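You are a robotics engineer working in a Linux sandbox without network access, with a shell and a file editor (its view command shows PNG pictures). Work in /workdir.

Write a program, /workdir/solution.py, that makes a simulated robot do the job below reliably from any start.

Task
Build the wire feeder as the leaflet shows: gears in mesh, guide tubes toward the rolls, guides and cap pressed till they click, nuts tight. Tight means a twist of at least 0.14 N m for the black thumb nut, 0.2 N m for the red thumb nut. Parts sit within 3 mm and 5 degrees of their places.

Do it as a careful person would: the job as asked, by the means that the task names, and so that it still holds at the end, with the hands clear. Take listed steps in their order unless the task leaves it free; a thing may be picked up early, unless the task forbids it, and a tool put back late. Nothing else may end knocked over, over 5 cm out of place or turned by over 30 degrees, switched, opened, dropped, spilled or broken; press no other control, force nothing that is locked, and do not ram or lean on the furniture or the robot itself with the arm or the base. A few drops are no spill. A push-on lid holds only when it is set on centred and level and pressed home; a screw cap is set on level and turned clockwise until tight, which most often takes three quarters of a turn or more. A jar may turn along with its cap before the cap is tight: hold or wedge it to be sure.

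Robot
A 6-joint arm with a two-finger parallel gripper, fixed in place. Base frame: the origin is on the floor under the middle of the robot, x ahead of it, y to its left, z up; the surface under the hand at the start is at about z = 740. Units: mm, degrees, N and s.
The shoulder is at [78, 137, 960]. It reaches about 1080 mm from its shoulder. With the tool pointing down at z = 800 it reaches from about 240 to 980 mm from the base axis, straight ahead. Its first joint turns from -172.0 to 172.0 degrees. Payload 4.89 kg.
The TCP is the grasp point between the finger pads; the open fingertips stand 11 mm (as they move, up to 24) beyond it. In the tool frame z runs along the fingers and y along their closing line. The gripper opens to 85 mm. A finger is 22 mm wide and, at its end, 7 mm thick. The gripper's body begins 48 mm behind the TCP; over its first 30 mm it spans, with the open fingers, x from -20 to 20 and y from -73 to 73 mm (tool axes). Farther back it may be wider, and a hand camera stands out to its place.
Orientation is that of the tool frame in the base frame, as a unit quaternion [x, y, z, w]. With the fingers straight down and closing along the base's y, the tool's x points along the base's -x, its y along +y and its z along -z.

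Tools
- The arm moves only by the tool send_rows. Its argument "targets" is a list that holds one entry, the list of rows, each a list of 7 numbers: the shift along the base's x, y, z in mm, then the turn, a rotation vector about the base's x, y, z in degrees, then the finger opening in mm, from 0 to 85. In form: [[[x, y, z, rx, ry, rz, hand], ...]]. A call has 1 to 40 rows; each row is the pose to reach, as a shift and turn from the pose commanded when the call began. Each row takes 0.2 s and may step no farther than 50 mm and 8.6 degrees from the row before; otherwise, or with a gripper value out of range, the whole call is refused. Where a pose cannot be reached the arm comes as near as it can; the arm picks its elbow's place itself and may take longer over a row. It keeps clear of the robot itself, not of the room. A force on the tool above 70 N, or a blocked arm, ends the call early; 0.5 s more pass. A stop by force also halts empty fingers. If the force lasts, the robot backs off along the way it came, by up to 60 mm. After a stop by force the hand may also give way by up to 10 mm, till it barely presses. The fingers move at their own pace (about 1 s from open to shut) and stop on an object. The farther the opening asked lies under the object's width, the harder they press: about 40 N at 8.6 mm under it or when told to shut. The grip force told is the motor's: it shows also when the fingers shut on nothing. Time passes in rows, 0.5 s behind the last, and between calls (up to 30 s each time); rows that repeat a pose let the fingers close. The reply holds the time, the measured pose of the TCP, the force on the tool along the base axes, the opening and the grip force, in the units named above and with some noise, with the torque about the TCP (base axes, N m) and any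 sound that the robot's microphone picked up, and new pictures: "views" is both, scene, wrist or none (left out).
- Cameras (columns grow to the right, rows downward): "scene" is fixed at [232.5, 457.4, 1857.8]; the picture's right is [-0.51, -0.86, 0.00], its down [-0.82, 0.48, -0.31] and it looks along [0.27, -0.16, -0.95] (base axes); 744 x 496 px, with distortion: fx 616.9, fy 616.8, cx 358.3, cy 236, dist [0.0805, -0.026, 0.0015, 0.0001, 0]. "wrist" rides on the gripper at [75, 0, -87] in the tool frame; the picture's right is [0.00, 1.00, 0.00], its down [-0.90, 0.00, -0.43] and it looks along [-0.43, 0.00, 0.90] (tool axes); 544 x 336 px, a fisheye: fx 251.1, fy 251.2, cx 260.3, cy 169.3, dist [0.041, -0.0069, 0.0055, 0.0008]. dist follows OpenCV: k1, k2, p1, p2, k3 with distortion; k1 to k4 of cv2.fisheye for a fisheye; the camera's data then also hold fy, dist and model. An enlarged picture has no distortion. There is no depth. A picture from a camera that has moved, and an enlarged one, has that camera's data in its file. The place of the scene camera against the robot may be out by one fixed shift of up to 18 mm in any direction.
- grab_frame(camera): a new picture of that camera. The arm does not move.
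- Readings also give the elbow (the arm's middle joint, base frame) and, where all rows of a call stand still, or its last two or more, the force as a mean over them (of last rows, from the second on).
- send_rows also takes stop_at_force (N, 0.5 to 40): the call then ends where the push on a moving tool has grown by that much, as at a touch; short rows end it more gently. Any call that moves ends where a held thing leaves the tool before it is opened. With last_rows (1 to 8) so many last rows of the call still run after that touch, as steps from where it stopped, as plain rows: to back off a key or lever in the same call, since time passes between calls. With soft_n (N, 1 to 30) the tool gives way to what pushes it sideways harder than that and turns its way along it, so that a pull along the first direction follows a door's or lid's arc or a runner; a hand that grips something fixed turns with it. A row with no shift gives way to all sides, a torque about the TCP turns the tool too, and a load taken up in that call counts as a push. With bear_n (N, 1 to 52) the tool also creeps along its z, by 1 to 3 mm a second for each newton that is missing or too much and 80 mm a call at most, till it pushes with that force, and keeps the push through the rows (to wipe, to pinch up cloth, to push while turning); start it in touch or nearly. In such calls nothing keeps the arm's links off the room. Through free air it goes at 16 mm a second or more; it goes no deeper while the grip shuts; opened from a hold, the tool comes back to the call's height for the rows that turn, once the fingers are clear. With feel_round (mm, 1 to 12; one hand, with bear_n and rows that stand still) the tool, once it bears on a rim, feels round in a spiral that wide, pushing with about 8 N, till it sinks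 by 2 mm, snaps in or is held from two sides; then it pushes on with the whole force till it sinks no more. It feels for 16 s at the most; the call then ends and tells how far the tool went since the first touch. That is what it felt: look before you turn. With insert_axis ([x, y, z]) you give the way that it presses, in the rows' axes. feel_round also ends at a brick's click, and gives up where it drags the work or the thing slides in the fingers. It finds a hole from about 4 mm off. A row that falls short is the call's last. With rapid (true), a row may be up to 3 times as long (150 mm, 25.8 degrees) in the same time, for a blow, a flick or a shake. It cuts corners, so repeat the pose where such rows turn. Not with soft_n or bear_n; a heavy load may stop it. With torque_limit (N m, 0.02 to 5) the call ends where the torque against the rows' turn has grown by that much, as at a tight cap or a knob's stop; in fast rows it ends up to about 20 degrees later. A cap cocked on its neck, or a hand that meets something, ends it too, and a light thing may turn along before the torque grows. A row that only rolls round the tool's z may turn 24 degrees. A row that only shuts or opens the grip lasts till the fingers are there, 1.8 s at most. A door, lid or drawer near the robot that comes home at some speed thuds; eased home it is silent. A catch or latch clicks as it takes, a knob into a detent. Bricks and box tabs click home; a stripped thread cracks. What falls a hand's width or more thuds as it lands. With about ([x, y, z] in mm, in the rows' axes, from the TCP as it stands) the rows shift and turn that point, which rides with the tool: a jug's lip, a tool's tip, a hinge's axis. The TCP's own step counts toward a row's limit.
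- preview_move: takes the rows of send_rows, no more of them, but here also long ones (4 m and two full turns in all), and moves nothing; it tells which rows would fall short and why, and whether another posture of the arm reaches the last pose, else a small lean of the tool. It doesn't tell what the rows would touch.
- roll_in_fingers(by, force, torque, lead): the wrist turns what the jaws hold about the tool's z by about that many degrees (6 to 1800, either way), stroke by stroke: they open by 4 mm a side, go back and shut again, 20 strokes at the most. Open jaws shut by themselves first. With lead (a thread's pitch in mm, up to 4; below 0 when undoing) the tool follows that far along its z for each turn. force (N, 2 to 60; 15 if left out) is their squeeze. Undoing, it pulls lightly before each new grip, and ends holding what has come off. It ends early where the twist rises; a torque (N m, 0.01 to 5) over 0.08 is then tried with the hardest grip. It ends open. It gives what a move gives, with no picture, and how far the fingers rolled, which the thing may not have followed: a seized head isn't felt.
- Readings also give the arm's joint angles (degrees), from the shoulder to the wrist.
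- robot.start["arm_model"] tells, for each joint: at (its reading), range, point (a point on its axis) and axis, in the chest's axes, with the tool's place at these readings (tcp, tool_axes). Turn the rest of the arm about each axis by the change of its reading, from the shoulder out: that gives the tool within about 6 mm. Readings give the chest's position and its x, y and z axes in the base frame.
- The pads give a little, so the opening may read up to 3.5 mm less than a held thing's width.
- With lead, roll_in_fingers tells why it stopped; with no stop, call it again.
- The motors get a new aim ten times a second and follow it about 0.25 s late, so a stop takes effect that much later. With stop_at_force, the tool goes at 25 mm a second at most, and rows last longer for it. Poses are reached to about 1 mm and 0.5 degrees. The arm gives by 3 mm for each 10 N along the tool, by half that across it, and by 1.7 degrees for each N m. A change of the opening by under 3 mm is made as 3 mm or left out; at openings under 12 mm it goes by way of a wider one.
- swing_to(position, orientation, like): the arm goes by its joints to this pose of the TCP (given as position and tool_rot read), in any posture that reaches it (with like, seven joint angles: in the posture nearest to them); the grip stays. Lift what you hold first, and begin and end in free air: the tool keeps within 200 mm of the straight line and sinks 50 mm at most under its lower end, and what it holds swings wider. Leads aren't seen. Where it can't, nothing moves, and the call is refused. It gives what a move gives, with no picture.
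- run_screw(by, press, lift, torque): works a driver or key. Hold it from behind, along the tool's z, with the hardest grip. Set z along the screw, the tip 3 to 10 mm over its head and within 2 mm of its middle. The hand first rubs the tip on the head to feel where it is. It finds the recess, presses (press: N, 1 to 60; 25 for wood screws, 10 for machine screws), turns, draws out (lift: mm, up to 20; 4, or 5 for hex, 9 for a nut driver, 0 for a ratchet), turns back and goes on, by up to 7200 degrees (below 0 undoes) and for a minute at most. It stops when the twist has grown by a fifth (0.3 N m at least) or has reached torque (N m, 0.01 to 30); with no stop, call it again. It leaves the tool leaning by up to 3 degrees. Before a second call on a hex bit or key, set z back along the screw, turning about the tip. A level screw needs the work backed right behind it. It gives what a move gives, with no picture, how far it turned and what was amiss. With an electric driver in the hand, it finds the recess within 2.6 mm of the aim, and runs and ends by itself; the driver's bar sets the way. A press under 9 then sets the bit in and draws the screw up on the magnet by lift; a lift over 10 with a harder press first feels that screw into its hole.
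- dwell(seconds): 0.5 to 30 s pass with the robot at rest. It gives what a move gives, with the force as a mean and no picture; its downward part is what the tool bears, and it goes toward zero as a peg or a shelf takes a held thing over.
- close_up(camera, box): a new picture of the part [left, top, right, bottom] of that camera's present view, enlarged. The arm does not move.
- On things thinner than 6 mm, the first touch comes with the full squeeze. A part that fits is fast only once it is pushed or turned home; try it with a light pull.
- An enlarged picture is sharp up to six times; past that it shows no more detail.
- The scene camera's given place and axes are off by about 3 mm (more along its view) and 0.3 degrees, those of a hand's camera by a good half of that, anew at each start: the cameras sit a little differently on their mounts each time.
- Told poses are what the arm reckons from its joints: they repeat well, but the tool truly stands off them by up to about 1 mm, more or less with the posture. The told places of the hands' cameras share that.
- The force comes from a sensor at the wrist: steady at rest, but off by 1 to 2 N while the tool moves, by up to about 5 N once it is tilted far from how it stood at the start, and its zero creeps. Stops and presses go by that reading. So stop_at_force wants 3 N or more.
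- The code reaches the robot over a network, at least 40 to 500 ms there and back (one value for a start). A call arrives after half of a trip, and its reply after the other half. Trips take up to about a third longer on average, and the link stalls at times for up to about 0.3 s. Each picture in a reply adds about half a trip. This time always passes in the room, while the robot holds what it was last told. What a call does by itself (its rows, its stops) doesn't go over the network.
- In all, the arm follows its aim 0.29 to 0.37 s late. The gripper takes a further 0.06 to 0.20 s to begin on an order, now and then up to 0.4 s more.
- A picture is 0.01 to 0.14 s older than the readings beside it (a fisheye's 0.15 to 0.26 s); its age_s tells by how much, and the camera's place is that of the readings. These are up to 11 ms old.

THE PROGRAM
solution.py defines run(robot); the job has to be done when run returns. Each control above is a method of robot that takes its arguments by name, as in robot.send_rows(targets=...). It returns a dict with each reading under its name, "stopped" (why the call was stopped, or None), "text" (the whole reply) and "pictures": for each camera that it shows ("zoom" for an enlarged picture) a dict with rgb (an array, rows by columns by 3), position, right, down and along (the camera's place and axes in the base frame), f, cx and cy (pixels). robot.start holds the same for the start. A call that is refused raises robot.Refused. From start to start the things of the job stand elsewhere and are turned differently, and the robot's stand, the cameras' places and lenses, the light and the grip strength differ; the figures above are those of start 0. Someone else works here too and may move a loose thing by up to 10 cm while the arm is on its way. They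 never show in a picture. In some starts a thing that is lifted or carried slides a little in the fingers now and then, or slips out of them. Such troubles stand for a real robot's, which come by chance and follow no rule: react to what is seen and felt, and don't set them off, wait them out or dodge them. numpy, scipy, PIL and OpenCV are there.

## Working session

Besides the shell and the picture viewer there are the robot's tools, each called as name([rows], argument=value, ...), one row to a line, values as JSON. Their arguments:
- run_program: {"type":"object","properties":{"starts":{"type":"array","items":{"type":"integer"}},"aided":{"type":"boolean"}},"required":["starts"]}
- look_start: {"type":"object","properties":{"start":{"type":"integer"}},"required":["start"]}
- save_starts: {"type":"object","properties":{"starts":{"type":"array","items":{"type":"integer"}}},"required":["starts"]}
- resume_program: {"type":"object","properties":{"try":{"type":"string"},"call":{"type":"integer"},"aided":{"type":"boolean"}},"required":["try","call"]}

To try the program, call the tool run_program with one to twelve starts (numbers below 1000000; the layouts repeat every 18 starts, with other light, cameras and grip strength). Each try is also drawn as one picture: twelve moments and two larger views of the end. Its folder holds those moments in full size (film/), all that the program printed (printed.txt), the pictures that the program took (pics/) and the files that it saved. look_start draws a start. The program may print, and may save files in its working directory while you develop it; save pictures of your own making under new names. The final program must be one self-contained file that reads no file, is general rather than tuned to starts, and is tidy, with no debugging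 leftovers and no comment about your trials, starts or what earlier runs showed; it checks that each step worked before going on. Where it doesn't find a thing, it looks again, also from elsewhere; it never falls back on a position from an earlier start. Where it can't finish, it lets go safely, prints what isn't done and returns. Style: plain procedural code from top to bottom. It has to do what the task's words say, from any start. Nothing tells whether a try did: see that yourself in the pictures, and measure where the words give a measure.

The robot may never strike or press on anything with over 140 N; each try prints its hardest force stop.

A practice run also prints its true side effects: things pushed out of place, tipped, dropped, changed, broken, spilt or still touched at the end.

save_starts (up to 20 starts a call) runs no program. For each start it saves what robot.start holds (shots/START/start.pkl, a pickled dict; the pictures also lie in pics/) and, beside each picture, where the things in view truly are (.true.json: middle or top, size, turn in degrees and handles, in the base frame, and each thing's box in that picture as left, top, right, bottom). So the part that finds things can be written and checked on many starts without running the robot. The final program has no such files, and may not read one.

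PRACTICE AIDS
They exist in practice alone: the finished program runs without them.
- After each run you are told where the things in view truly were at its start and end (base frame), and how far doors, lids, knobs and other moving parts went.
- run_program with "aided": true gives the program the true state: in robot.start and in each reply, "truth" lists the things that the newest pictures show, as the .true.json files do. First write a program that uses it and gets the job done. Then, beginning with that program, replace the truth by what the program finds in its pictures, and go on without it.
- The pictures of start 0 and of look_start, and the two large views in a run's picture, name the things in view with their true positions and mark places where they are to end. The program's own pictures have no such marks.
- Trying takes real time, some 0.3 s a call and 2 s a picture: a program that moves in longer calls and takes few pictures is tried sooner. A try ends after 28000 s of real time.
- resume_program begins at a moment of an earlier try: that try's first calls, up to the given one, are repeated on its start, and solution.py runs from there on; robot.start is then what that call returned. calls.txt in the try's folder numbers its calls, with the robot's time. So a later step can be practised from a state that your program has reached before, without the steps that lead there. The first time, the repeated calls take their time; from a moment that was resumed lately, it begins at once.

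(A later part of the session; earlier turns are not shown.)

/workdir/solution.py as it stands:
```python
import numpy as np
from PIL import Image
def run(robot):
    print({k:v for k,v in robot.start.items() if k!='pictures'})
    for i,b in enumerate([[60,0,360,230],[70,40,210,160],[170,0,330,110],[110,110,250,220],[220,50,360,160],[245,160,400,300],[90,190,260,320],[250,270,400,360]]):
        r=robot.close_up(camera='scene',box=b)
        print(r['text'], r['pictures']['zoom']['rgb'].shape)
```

View /workdir/pics/all0.png

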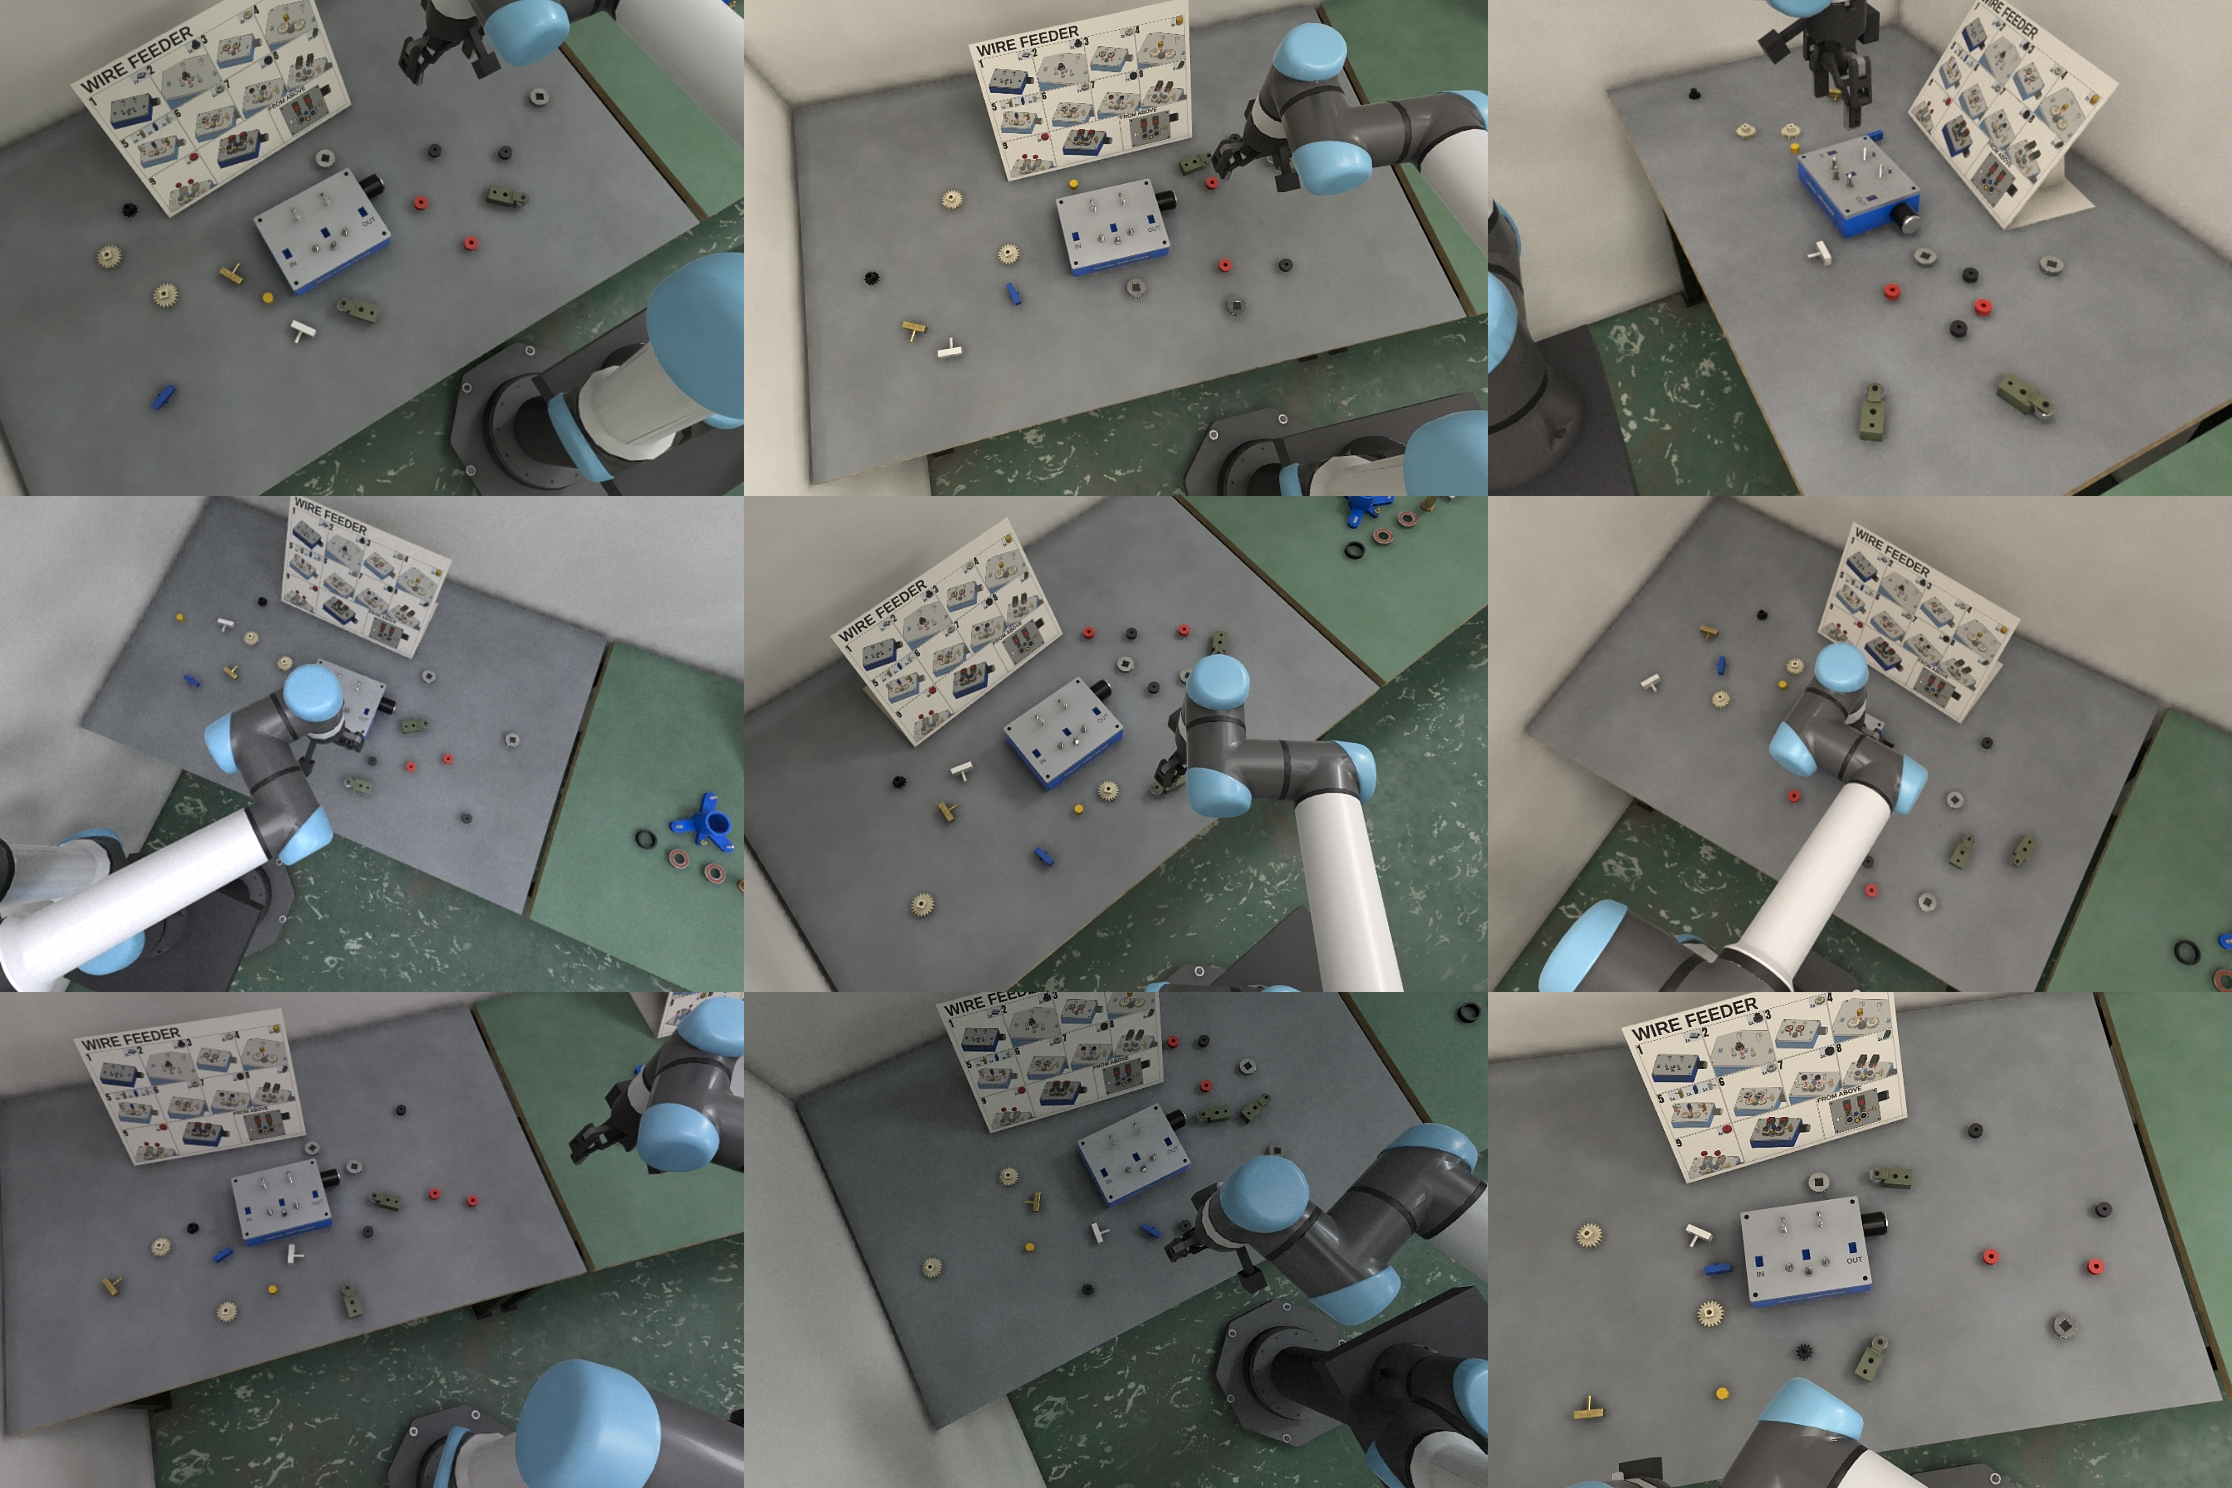

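View /workdir/pics/all1.png

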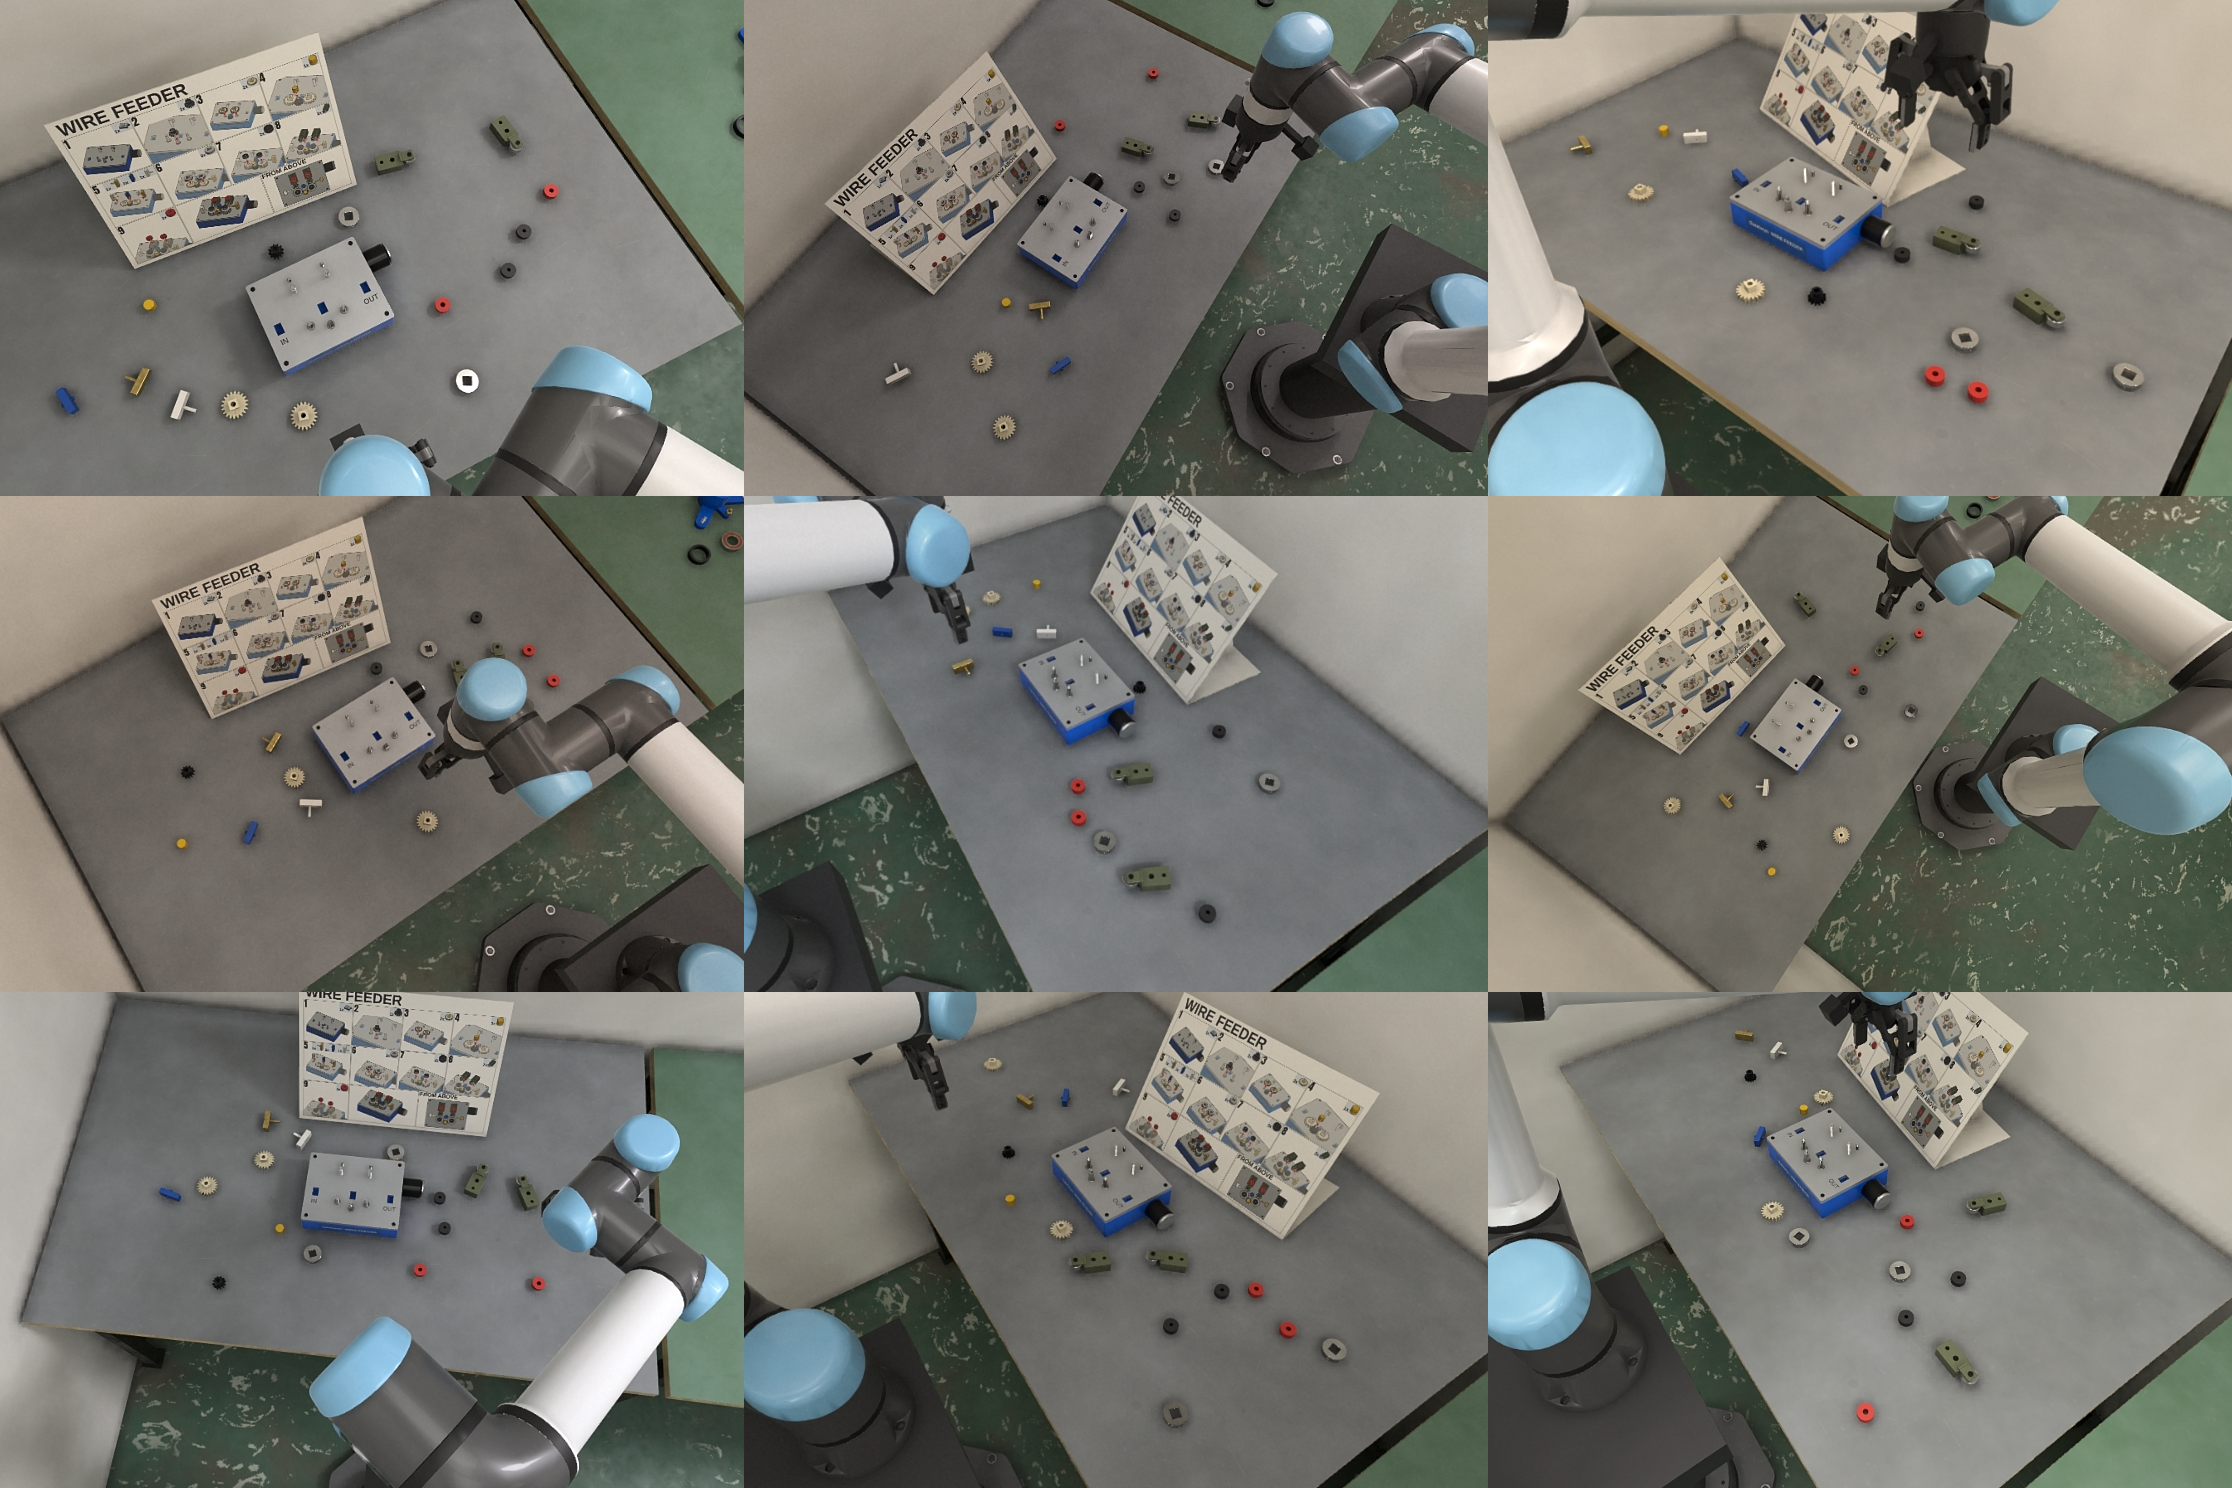

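```bash
cd /workdir; python3 - <<'E'
import json,pickle
import numpy as np
for i in range(18):
    s=pickle.load(open(f'shots/{i}/start.pkl','rb'))
    t=json.load(open(f'shots/{i}/pics/000_scene.true.json'))['things']
    t2=json.load(open(f'shots/{i}/pics/000_wrist.true.json'))['things']
    seen={}
    for x in t+t2: seen[(x['name'],tuple(x['centre']))]=x
    t=list(seen.values())
    b=[x for x in t if 'body' in x['name']]
    print(i,s['position'],s['tool_rot'],s['joint angles'],s['pictures']['scene']['position'],len(t),[(b_['centre'],b_['yaw']) for b_ in b], s['arm_model']['point'][1])
    print('    ',' '.join(f"{x['name'].split()[0][:3]}{x['name'].split()[-1][:3]}({x['centre'][0]:.0f},{x['centre'][1]:.0f},{x['yaw']:.0f}{'' if x['tilt']==0 else ',t%d'%x['tilt']})" for x in t))
print(s['pictures']['scene'].keys(), s['pictures']['wrist'].keys())
E
```

```text
0 [629.4, 62.3, 1044.9] [0.0, 1.0, 0.0, 0.0] [-7.3, 10.2, 0.0, 93.2, 103.5, 90.0, -7.3] [ 232.5  457.4 1857.8] 16 [([575.0, 292.0, 783.0], -90.0)] [77.5, 136.9, 0.0]
     blapin(804,604,52) cregea(620,616,-106) sterol(608,-204,-121) grearm(421,332,131) cregea(738,672,175) sterol(709,233,50) grearm(461,-26,-45) blanut(615,40,142) rednut(536,123,148) blanut(541,-76,150) rednut(420,86,170) whigui(433,441,125,t90) blugui(459,692,-159,t90) bragui(596,489,119,t90) yelcap(521,460,-13) wirbod(575,292,-90)
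1 [579.7, 91.3, 1010.0] [0.0, 1.0, 0.0, 0.0] [-4.8, 5.5, 0.0, 104.0, 109.5, 90.0, -4.7] [ 210.1  443.3 1840.4] 16 [([625.0, 292.0, 783.0], -90.0)] [71.5, 137.5, 0.0]
     blapin(643,808,61) cregea(777,628,138) sterol(494,298,168) grearm(735,94,8) cregea(627,533,-78) sterol(411,115,-103) grearm(691,-86,152) blanut(770,-3,175) rednut(680,79,18) blanut(468,-9,33) rednut(496,110,-51) whigui(467,675,-5,t90) blugui(540,538,-76,t90) bragui(511,741,-27,t90) yelcap(750,368,-15) wirbod(625,292,-90)
2 [550.8, 102.0, 1063.6] [0.0, 1.0, 0.0, 0.0] [-3.7, -0.1, 0.0, 101.8, 101.7, 90.0, -3.7] [ 231.8 -558.6 1508.3] 16 [([675.0, 242.0, 783.0], -90.0)] [69.0, 137.7, 0.0]
     blapin(515,766,141) cregea(565,566,-160) sterol(871,-58,40) grearm(663,-242,19) cregea(652,521,178) sterol(695,57,-147) grearm(469,-160,146) blanut(653,-98,-133) rednut(712,-81,63) blanut(736,-15,13) rednut(603,13,169) whigui(534,147,173,t90) blugui(796,415,91,t90) bragui(802,602,48,t90) yelcap(632,456,3) wirbod(675,242,-90)
3 [562.3, -235.2, 1072.7] [0.0, 1.0, 0.0, 0.0] [-39.1, 7.0, 0.0, 92.8, 99.9, 90.0, -39.1] [ 413.2 -352.7 1901.2] 16 [([725.0, -208.0, 783.0], -90.0)] [147.0, 107.2, 0.0]
     blapin(917,149,148) cregea(768,10,37) sterol(802,-654,13) grearm(738,-399,31) cregea(800,130,-81) sterol(887,-383,-10) grearm(527,-315,-173) blanut(602,-326,-24) rednut(685,-512,-69) blanut(557,-610,-23) rednut(627,-428,157) whigui(803,212,-173,t90) blugui(620,224,171,t90) bragui(691,133,164,t90) yelcap(778,341,-8) wirbod(725,-208,-90)
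4 [439.7, -147.0, 1055.0] [0.0, 1.0, 0.0, 0.0] [-40.4, -13.7, 0.0, 114.8, 101.2, 90.0, -40.4] [ 211.   234.1 2101.6] 16 [([725.0, -108.0, 783.0], -90.0)] [149.4, 105.1, 0.0]
     blapin(857,245,176) cregea(571,-84,-52) sterol(672,-393,-56) grearm(684,-496,-140) cregea(613,340,33) sterol(783,-302,-149) grearm(505,-186,169) blanut(697,-313,71) rednut(899,-288,143) blanut(836,-364,-131) rednut(768,-464,178) whigui(789,130,165,t90) blugui(542,103,101,t90) bragui(738,194,87,t90) yelcap(577,-10,6) wirbod(725,-108,-90)
5 [544.9, 129.8, 1041.1] [0.0, 1.0, 0.0, 0.0] [-0.5, 0.7, 0.0, 104.3, 105.0, 90.0, -0.5] [ 165.6 -103.8 2169.3] 16 [([625.0, 192.0, 783.0], -90.0)] [61.2, 138.0, 0.0]
     blapin(827,533,-84) cregea(582,492,156) sterol(635,-101,-110) grearm(600,-277,-97) cregea(745,385,19) sterol(408,-149,180) grearm(543,-166,90) blanut(794,-104,141) rednut(464,214,-180) blanut(419,0,3) rednut(369,-36,87) whigui(532,652,-116,t90) blugui(657,540,116,t90) bragui(710,618,10,t90) yelcap(686,384,-32) wirbod(625,192,-90)
6 [579.0, -243.2, 1080.5] [0.0, 1.0, 0.0, 0.0] [-38.6, 9.4, 0.0, 89.0, 98.4, 90.0, -38.6] [ 288.7  278.4 1836.3] 15 [] [146.1, 107.8, 0.0]
     blapin(776,529,-48) cregea(749,605,-28) sterol(907,213,41) grearm(513,220,93) cregea(563,487,79) sterol(830,126,155) grearm(723,81,150) blanut(658,140,7) rednut(667,-119,-75) blanut(954,-31,-130) rednut(708,-39,-37) whigui(648,313,-107,t90) blugui(692,473,-158,t90) bragui(689,708,117,t90) yelcap(583,381,48)
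7 [475.3, 288.3, 1081.1] [0.0, 1.0, 0.001, 0.001] [19.4, 0.0, 0.0, 99.1, 99.2, 90.0, 19.4] [ 434.2  487.1 1853.1] 16 [([725.0, 242.0, 783.0], -90.0)] [14.2, 130.2, 0.0]
     blapin(506,486,-139) cregea(702,767,27) sterol(593,-35,-29) grearm(705,-44,15) cregea(814,533,-115) sterol(802,-76,-81) grearm(734,53,164) blanut(904,-16,111) rednut(803,33,-6) blanut(534,231,-161) rednut(935,50,-15) whigui(606,402,-97,t90) blugui(559,304,-57,t90) bragui(737,510,-122,t90) yelcap(646,559,137) wirbod(725,242,-90)
8 [269.1, 448.7, 1056.9] [0.0, 1.0, 0.0, 0.0] [49.3, -0.8, 0.0, 103.5, 102.7, 90.0, 49.3] [ 291.4  252.6 1890. ] 15 [] [-44.6, 90.0, 0.0]
     blapin(462,291,-43) cregea(719,631,40) sterol(755,225,175) grearm(436,181,53) cregea(549,438,-85) sterol(439,-142,119) grearm(744,98,166) blanut(628,-259,145) rednut(529,-218,-70) blanut(812,-72,134) rednut(573,-47,28) whigui(684,450,147,t90) blugui(623,418,180,t90) bragui(430,638,176,t90) yelcap(416,430,-96)
9 [451.8, 366.0, 1075.9] [0.0, 1.0, 0.0, 0.0] [28.6, 4.4, 0.0, 95.3, 99.7, 90.0, 28.6] [ 476.   373.1 1845.8] 16 [([725.0, 292.0, 783.0], -90.0)] [-6.0, 121.2, 0.0]
     blapin(853,343,143) cregea(643,509,-6) sterol(507,152,-118) grearm(864,-138,-85) cregea(577,416,168) sterol(853,199,-110) grearm(913,73,-11) blanut(639,-6,149) rednut(636,127,-57) blanut(689,-67,81) rednut(733,-150,151) whigui(675,579,-133,t90) blugui(771,746,-78,t90) bragui(754,638,-138,t90) yelcap(861,575,-137) wirbod(725,292,-90)
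10 [484.0, -33.2, 1034.7] [0.001, 1.0, 0.0, 0.0] [-22.9, -10.2, 0.0, 115.2, 105.0, 90.0, -22.7] [ 431.7  512.8 1849.5] 16 [([725.0, 142.0, 783.0], -90.0)] [113.6, 127.2, 0.0]
     blapin(835,133,-65) cregea(722,496,139) sterol(544,-165,-167) grearm(723,-105,-76) cregea(608,569,144) sterol(617,-83,116) grearm(630,-260,-66) blanut(666,-18,-74) rednut(809,-313,99) blanut(560,-2,-120) rednut(917,-54,-102) whigui(853,603,-29,t90) blugui(584,415,158,t90) bragui(685,348,-48,t90) yelcap(756,372,39) wirbod(725,142,-90)
11 [560.2, -5.9, 1058.0] [0.001, 1.0, 0.0, -0.001] [-16.2, -0.1, 0.0, 102.6, 102.5, 90.0, -16.1] [ -52.1 -343.8 1471.7] 16 [([625.0, 242.0, 783.0], -90.0)] [98.5, 132.5, 0.0]
     blapin(497,139,148) cregea(508,550,9) sterol(557,-77,48) grearm(726,34,7) cregea(448,227,-108) sterol(632,-275,90) grearm(668,-137,-13) blanut(649,89,-3) rednut(488,-136,-81) blanut(842,64,-91) rednut(476,-79,-108) whigui(698,616,45,t90) blugui(643,440,161,t90) bragui(532,757,-21,t90) yelcap(672,678,-111) wirbod(625,242,-90)
12 [544.4, 133.2, 1085.1] [0.0, 1.0, 0.0, 0.0] [-0.1, -0.5, 0.0, 99.0, 98.5, 90.0, -0.1] [ 383.4  434.7 2119.1] 16 [([725.0, 142.0, 783.0], -90.0)] [60.2, 138.0, 0.0]
     blapin(874,524,161) cregea(519,171,-44) sterol(607,-144,41) grearm(738,-69,72) cregea(744,347,131) sterol(828,-49,-113) grearm(724,-158,61) blanut(832,-181,138) rednut(705,-228,122) blanut(852,71,57) rednut(620,-228,1) whigui(669,354,145,t90) blugui(694,479,-143,t90) bragui(839,349,-151,t90) yelcap(750,603,-133) wirbod(725,142,-90)
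13 [471.0, 301.6, 1009.2] [-0.002, 1.0, -0.001, 0.0] [21.1, 3.1, 0.0, 106.7, 109.8, 90.0, 20.8] [ 306.1 -406.8 1581.3] 16 [([675.0, 242.0, 783.0], -90.0)] [10.4, 128.8, 0.0]
     blapin(801,217,-119) cregea(585,648,-147) sterol(863,-105,131) grearm(659,39,-113) cregea(667,656,-90) sterol(546,-47,132) grearm(567,-139,-117) blanut(615,-233,124) rednut(532,14,-159) blanut(863,34,-5) rednut(564,70,-77) whigui(721,478,58,t90) blugui(632,526,49,t90) bragui(512,458,89,t90) yelcap(785,646,77) wirbod(675,242,-90)
14 [553.8, -60.8, 1033.4] [0.0, 1.0, 0.0, 0.0] [-22.6, 0.4, 0.0, 105.8, 106.2, 90.0, -22.6] [ 373.9  399.8 1851.6] 16 [([625.0, 242.0, 783.0], -90.0)] [113.1, 127.4, 0.0]
     blapin(516,570,160) cregea(361,432,-31) sterol(395,46,5) grearm(560,-70,170) cregea(769,623,89) sterol(483,214,157) grearm(829,-45,75) blanut(539,73,-65) rednut(591,40,-127) blanut(547,-233,-93) rednut(503,-159,44) whigui(606,453,32,t90) blugui(746,355,-177,t90) bragui(658,524,78,t90) yelcap(455,606,-32) wirbod(625,242,-90)
15 [504.0, -182.4, 1023.5] [0.0, 1.0, 0.0, 0.0] [-38.6, -1.7, 0.0, 109.4, 107.7, 90.0, -38.5] [  45.1  134.5 2094.2] 15 [] [146.0, 107.9, 0.0]
     blapin(410,467,-67) cregea(697,421,-169) sterol(747,136,-160) grearm(682,-149,114) cregea(621,533,48) sterol(492,285,24) grearm(700,-45,69) blanut(579,18,-131) rednut(481,61,-168) blanut(647,33,150) rednut(480,-179,176) whigui(760,352,66,t90) blugui(591,606,165,t90) bragui(792,419,91,t90) yelcap(540,361,148)
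16 [364.8, 364.7, 1011.1] [0.0, 1.0, 0.0, 0.0] [33.8, -1.8, 0.0, 111.4, 109.6, 90.0, 33.8] [ 189.1 -419.4 1622.8] 16 [([625.0, 192.0, 783.0], -90.0)] [-16.7, 114.7, 0.0]
     blapin(497,417,15) cregea(604,704,61) sterol(736,-279,-81) grearm(610,8,-132) cregea(488,177,88) sterol(454,-224,72) grearm(489,79,-114) blanut(537,-103,-159) rednut(697,-214,-158) blanut(654,-97,-25) rednut(705,-128,93) whigui(820,455,-60,t90) blugui(690,501,-38,t90) bragui(614,542,-165,t90) yelcap(439,294,-12) wirbod(625,192,-90)
17 [629.8, 90.7, 1045.6] [0.0, 1.0, 0.0, 0.0] [-4.4, 10.8, 0.0, 92.4, 103.2, 90.0, -4.4] [ 181.5 -484.7 1585.4] 16 [([575.0, 142.0, 783.0], -90.0)] [70.6, 137.6, 0.0]
     blapin(588,507,-58) cregea(688,351,-61) sterol(439,51,17) grearm(768,-88,-108) cregea(430,135,-84) sterol(546,-112,-23) grearm(513,-299,-1) blanut(497,-190,-143) rednut(622,-35,-108) blanut(618,-182,-163) rednut(351,-278,13) whigui(692,544,-57,t90) blugui(508,321,-46,t90) bragui(657,654,-137,t90) yelcap(629,340,-149) wirbod(575,142,-90)
dict_keys(['position', 'right', 'down', 'along', 'f', 'cx', 'cy', 'fy', 'dist', 'model', 'age_s', 'rgb']) dict_keys(['position', 'right', 'down', 'along', 'f', 'cx', 'cy', 'fy', 'dist', 'model', 'age_s', 'rgb'])
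```

```bash
cd /workdir; mkdir -p dev; cat > dev/base.py <<'E'
import numpy as np, cv2
from scipy.spatial.transform import Rotation as Rot
DOWN=np.diag([-1.,1.,-1.])
class S: pass
st=S()
def init(robot):
    st.r=robot; s=robot.start
    st.p=np.array(s['position'],float); st.R=Rot.from_quat(s['tool_rot']).as_matrix(); st.g=85.; st.last=s
def Rz(a): return Rot.from_euler('z',a,degrees=True).as_matrix()
def Ry(a): return Rot.from_euler('y',a,degrees=True).as_matrix()
def Rx(a): return Rot.from_euler('x',a,degrees=True).as_matrix()
def move(p=None,R=None,g=None,step=45,astep=8,hold=0,**kw):
    p=st.p if p is None else np.array(p,float); R=st.R if R is None else R; g=st.g if g is None else g
    d=p-st.p; rv=Rot.from_matrix(R@st.R.T).as_rotvec(degrees=True)
    n=int(max(1,np.ceil(np.linalg.norm(d)/step),np.ceil(np.linalg.norm(rv)/astep)))
    rows=[[*(d*k/n),*(rv*k/n),g] for k in list(range(1,n+1))+[n]*hold]
    r=st.r.send_rows(targets=[[[float(x) for x in w] for w in rows]],**kw)
    st.p=p; st.R=R; st.g=g; st.last=r
    if r['stopped']: print('STOP',r['stopped'])
    return r
def proj(c,P):
    A=np.array([c['right'],c['down'],c['along']]); q=(np.atleast_2d(P)-c['position'])@A.T
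    x,y=q[:,0]/q[:,2],q[:,1]/q[:,2]; r=np.hypot(x,y)
    m=c.get('model'); d=c.get('dist')
    if m=='fisheye':
        t=np.arctan2(np.hypot(q[:,0],q[:,1]),q[:,2]); td=t*(1+d[0]*t**2+d[1]*t**4+d[2]*t**6+d[3]*t**8); h=np.hypot(q[:,0],q[:,1])+1e-9; x=q[:,0]/h*td; y=q[:,1]/h*td
    elif m=='radial':
        k=1+d[0]*r**2+d[1]*r**4+d[4]*r**6
        x,y=x*k+2*d[2]*x*y+d[3]*(r*r+2*x*x),y*k+d[2]*(r*r+2*y*y)+2*d[3]*x*y
    return np.c_[c['f']*x+c['cx'],c.get('fy',c['f'])*y+c['cy']]
def zoom(cam,c,P,w):
    u,v=proj(c,P)[0]; H,W=c['rgb'].shape[:2]; h=w*H/W
    u=np.clip(u,w/2,W-w/2); v=np.clip(v,h/2,H-h/2)
    return st.r.close_up(camera=cam,box=[float(u-w/2),float(v-h/2),float(u+w/2),float(v+h/2)])
E
cat dev/base.py > solution.py; cat >> solution.py <<'E'
def run(robot):
    init(robot)
    T=robot.start['truth']
    for u,v in [(135,105),(190,75),(240,48),(292,25),(160,150),(215,120),(265,92),(310,65),(192,188),(243,148),(308,108)]:
        robot.close_up(camera='scene',box=[u-45,max(v-30,0),u+45,max(v-30,0)+60])
    # leaflet by the wrist camera
    for y in (220,380):
        move([600,y,1000],Ry(-35)@DOWN,hold=1)
        r=robot.grab_frame(camera='wrist'); print(r['text'])
        for b in ([130,20,270,106],[260,20,400,106],[130,100,270,186],[260,100,400,186],[130,180,270,266],[260,180,400,266]):
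            r=robot.close_up(camera='wrist',box=b)
    print({k:v for k,v in r['pictures']['zoom'].items() if k!='rgb'}, r['pictures']['zoom']['rgb'].shape, r['text'], r.keys())
E
```

```text
(no output)
```

run_program(starts=[0], aided=true)

```text
start 0: the program ran to its end; ended at 6 s after 27 calls; force stops 0; side effects: none; picture: runs/003_start0/film.png
truly, at the start (base frame, mm): black pinion middle [804.0, 604.0, 750.0], turned 52.0 degrees; cream gear middle [620.0, 616.0, 750.0], turned -106.0 degrees; steel feed roll middle [608.0, -204.0, 746.0], turned -121.0 degrees; green pressure arm middle [421.0, 332.0, 753.0], turned 131.0 degrees; cream gear middle [738.0, 672.0, 750.0], turned 175.0 degrees; steel feed roll middle [709.0, 233.0, 746.0], turned 50.0 degrees; green pressure arm middle [461.0, -26.0, 753.0], turned -45.0 degrees; black thumb nut middle [615.0, 40.0, 748.0], turned 142.0 degrees; red thumb nut middle [536.0, 123.0, 748.0], turned 148.0 degrees; black thumb nut middle [541.0, -76.0, 748.0], turned 150.0 degrees; red thumb nut middle [420.0, 86.0, 748.0], turned 170.0 degrees; white inlet guide middle [433.0, 441.0, 749.0], turned 125.0 degrees; blue centre guide middle [459.0, 692.0, 749.0], turned -159.0 degrees; brass outlet guide middle [596.0, 489.0, 749.0], turned 119.0 degrees; yellow shaft cap middle [521.0, 460.0, 747.0], turned -13.0 degrees; wire feeder body middle [575.0, 292.0, 783.0], turned -90.0 degrees
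truly, at the end (base frame, mm): black pinion middle [804.0, 604.0, 750.0], turned 52.0 degrees; cream gear middle [620.0, 616.0, 750.0], turned -106.0 degrees; steel feed roll middle [608.0, -204.0, 746.0], turned -121.0 degrees; green pressure arm middle [421.0, 332.0, 753.0], turned 131.0 degrees; cream gear middle [738.0, 672.0, 750.0], turned 175.0 degrees; steel feed roll middle [709.0, 233.0, 746.0], turned 50.0 degrees; black thumb nut middle [615.0, 40.0, 748.0], turned 142.0 degrees; red thumb nut middle [536.0, 123.0, 748.0], turned 148.0 degrees; black thumb nut middle [541.0, -76.0, 748.0], turned 150.0 degrees; red thumb nut middle [420.0, 86.0, 748.0], turned 170.0 degrees; white inlet guide middle [433.0, 441.0, 749.0], turned 125.0 degrees; blue centre guide middle [459.0, 692.0, 749.0], turned -159.0 degrees; brass outlet guide middle [596.0, 489.0, 749.0], turned 119.0 degrees; yellow shaft cap middle [521.0, 460.0, 747.0], turned -13.0 degrees; wire feeder body middle [575.0, 292.0, 783.0], turned -90.0 degrees; leaflet middle [866.0, 346.0, 873.0], turned -85.0 degrees
taken
taken
{'position': array([ 488.5,  379.1, 1029.1]), 'right': array([6.0e-04, 1.0e+00, 1.3e-03]), 'down': array([ 0.4908, -0.0014,  0.8713]), 'along': array([ 8.713e-01,  1.000e-04, -4.908e-01]), 'f': 841.7, 'cx': 1.1, 'cy': 66.1, 'age_s': 0.218} (544, 544, 3) 3.35 times; it has an f, cx and cy of its own dict_keys(['stopped', 'text', '3.35 times; it has an f, cx and cy of its own', 'truth', 'pictures'])
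```

```bash
cd /workdir; ls runs/003_start0/pics | grep png | tr '\n' ' '; cat > dev/mont.py <<'E'
import sys
from PIL import Image, ImageDraw
def mont(fs,out,cols,w=None,rot=0):
    ims=[Image.open(f).convert('RGB') for f in fs]
    if rot: ims=[i.rotate(rot,Image.BICUBIC) for i in ims]
    if w: ims=[i.resize((w,int(i.height*w/i.width)),Image.LANCZOS) for i in ims]
    W=max(i.width for i in ims);H=max(i.height for i in ims)
    M=Image.new('RGB',(W*cols,H*((len(ims)+cols-1)//cols)))
    for k,i in enumerate(ims):
        ImageDraw.Draw(i).text((3,3),fs[k].split('/')[-1][:-4],fill=(255,255,0))
        M.paste(i,((k%cols)*W,(k//cols)*H))
    M.save(out)
if __name__=='__main__':
    mont(sys.argv[4:],sys.argv[1],int(sys.argv[2]),int(sys.argv[3]) or None)
E
python3 - <<'E'
import sys; sys.path.insert(0,'dev')
from mont import mont
mont([f'runs/003_start0/pics/{i:03d}_zoom.png' for i in range(1,12)],'pics/m.png',4,520,rot=-28)
E
```

```text
000_scene.png 000_wrist.png 001_zoom.png 002_zoom.png 003_zoom.png 004_zoom.png 005_zoom.png 006_zoom.png 007_zoom.png 008_zoom.png 009_zoom.png 010_zoom.png 011_zoom.png 013_wrist.png 014_zoom.png 015_zoom.png 016_zoom.png 017_zoom.png 018_zoom.png 019_zoom.png 022_wrist.png 023_zoom.png 024_zoom.png 025_zoom.png 026_zoom.png 027_zoom.png 028_zoom.png 
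```

View /workdir/pics/m.png

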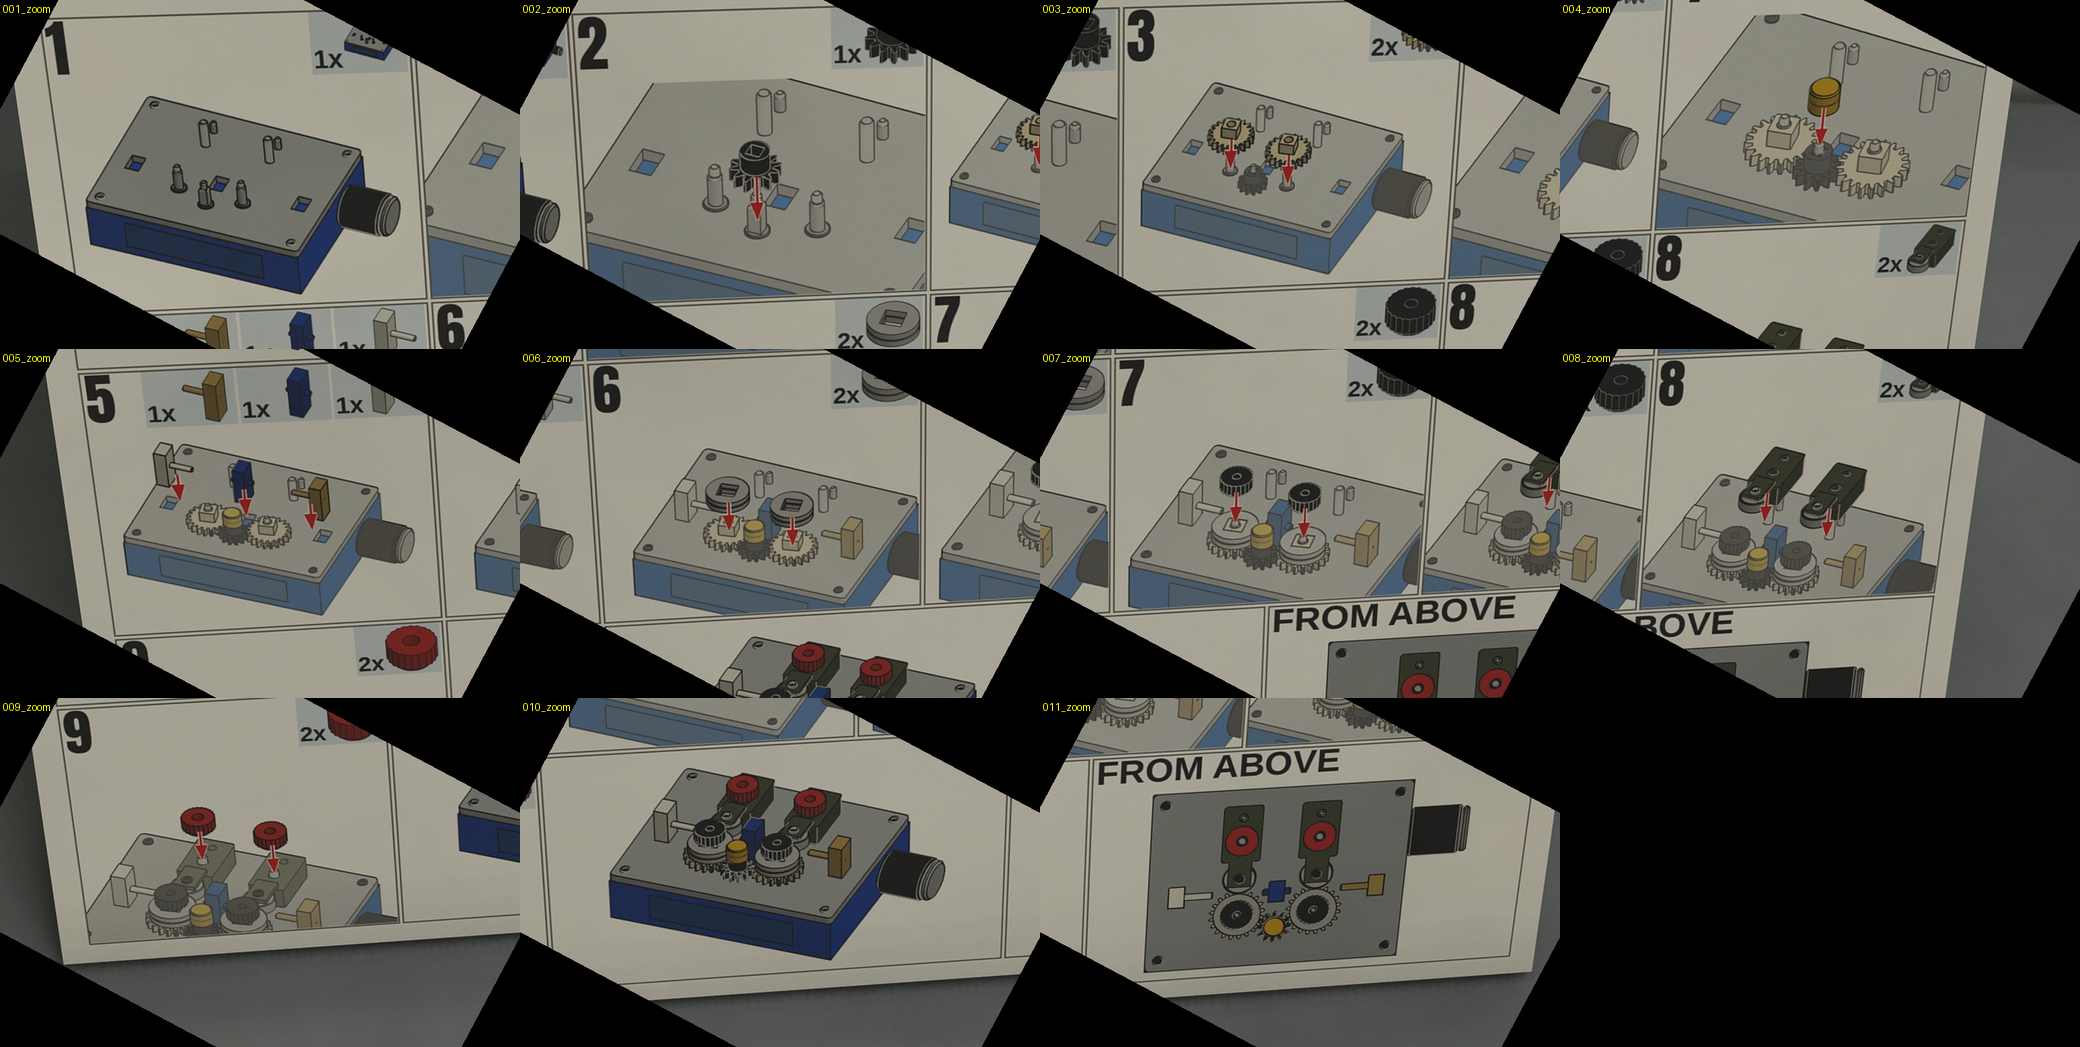

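```bash
cd /workdir; cat dev/base.py > solution.py; cat >> solution.py <<'E'
def campose():
    R=Rot.from_quat(st.last['tool_rot']).as_matrix(); c=dict(st.c0)
    for k in ('right','down','along'): c[k]=R@st.R0.T@st.c0[k]
    c['position']=np.array(st.last['position'])+R@st.R0.T@(st.c0['position']-st.p0)
    return c
def run(robot):
    init(robot); st.c0=robot.start['pictures']['wrist']; st.R0=st.R; st.p0=st.p
    T=robot.start['truth']
    done=set()
    for t in T:
        if t['name'] in done or 'body' in t['name']: continue
        done.add(t['name']); c=np.array(t['centre'])
        move([c[0]+70,c[1],900],DOWN)
        move([c[0]+70,c[1],850],DOWN,hold=2)
        zoom('wrist',campose(),c,110); print(t['name'], t['yaw'])
        move([c[0]-35,c[1],850],DOWN,hold=2)
        zoom('wrist',campose(),c,100)
        move([c[0]-35,c[1],900],DOWN)
    b=np.array([575,292,790.])
    for dx,dy in [(50,0),(110,0),(50,-75),(50,75)]:
        move([b[0]+dx,b[1]+dy,900],DOWN,hold=2)
        zoom('wrist',campose(),b+[dx-70,dy,0],110)
    for dx,dy,tx in [(-50,0,-25),(10,0,40)]:
        move([b[0]+dx,b[1]+dy,860],DOWN,hold=2)
        zoom('wrist',campose(),b+[tx,dy,10],130)
    move([575-90,292,870],Ry(-35)@DOWN,hold=2)
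    zoom('wrist',campose(),b+[-25,0,10],130)
    zoom('wrist',campose(),b+[40,0,10],130)
E
cat > dev/quiet.txt <<'E'
E
```

```text
(no output)
```

run_program(starts=[0], aided=true)

```text
start 0: the program ran to its end; ended at 83 s after 75 calls; force stops 0; side effects: none; picture: runs/004_start0/film.png
truly, at the start (base frame, mm): black pinion middle [804.0, 604.0, 750.0], turned 52.0 degrees; cream gear middle [620.0, 616.0, 750.0], turned -106.0 degrees; steel feed roll middle [608.0, -204.0, 746.0], turned -121.0 degrees; green pressure arm middle [421.0, 332.0, 753.0], turned 131.0 degrees; cream gear middle [738.0, 672.0, 750.0], turned 175.0 degrees; steel feed roll middle [709.0, 233.0, 746.0], turned 50.0 degrees; green pressure arm middle [461.0, -26.0, 753.0], turned -45.0 degrees; black thumb nut middle [615.0, 40.0, 748.0], turned 142.0 degrees; red thumb nut middle [536.0, 123.0, 748.0], turned 148.0 degrees; black thumb nut middle [541.0, -76.0, 748.0], turned 150.0 degrees; red thumb nut middle [420.0, 86.0, 748.0], turned 170.0 degrees; white inlet guide middle [433.0, 441.0, 749.0], turned 125.0 degrees; blue centre guide middle [459.0, 692.0, 749.0], turned -159.0 degrees; brass outlet guide middle [596.0, 489.0, 749.0], turned 119.0 degrees; yellow shaft cap middle [521.0, 460.0, 747.0], turned -13.0 degrees; wire feeder body middle [575.0, 292.0, 783.0], turned -90.0 degrees
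truly, at the end (base frame, mm): black pinion middle [804.0, 604.0, 750.0], turned 52.0 degrees; cream gear middle [620.0, 616.0, 750.0], turned -106.0 degrees; steel feed roll middle [608.0, -204.0, 746.0], turned -121.0 degrees; green pressure arm middle [421.0, 332.0, 753.0], turned 131.0 degrees; cream gear middle [738.0, 672.0, 750.0], turned 175.0 degrees; steel feed roll middle [709.0, 233.0, 746.0], turned 50.0 degrees; green pressure arm middle [461.0, -26.0, 753.0], turned -45.0 degrees; black thumb nut middle [615.0, 40.0, 748.0], turned 142.0 degrees; red thumb nut middle [536.0, 123.0, 748.0], turned 148.0 degrees; black thumb nut middle [541.0, -76.0, 748.0], turned 150.0 degrees; red thumb nut middle [420.0, 86.0, 748.0], turned 170.0 degrees; white inlet guide middle [433.0, 441.0, 749.0], turned 125.0 degrees; blue centre guide middle [459.0, 692.0, 749.0], turned -159.0 degrees; brass outlet guide middle [596.0, 489.0, 749.0], turned 119.0 degrees; yellow shaft cap middle [521.0, 460.0, 747.0], turned -13.0 degrees; wire feeder body middle [575.0, 292.0, 783.0], turned -90.0 degrees
black pinion 52.0
cream gear -106.0
steel feed roll -121.0
green pressure arm 131.0
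black thumb nut 142.0
red thumb nut 148.0
white inlet guide 125.0
blue centre guide -159.0
brass outlet guide 119.0
yellow shaft cap -13.0
```

```bash
cd /workdir; F=($(ls runs/004_start0/pics/*zoom.png)); echo ${#F[@]}; python3 dev/mont.py pics/m.png 4 480 ${F[@]:0:12}; python3 dev/mont.py pics/m2.png 4 480 ${F[@]:12:8};  python3 dev/mont.py pics/m3.png 4 0 ${F[@]:20:8}; cat ${F[0]%.png}.json
```

```text
28
{"position": [743.2, 481.2, 971.0], "right": [-0.0007, 1.0, 0.0025], "down": [0.9022, -0.0004, 0.4314], "along": [0.4314, 0.0026, -0.9022], "f": 922.5, "cx": -261.2, "cy": 453.6, "age_s": 0.23}
```

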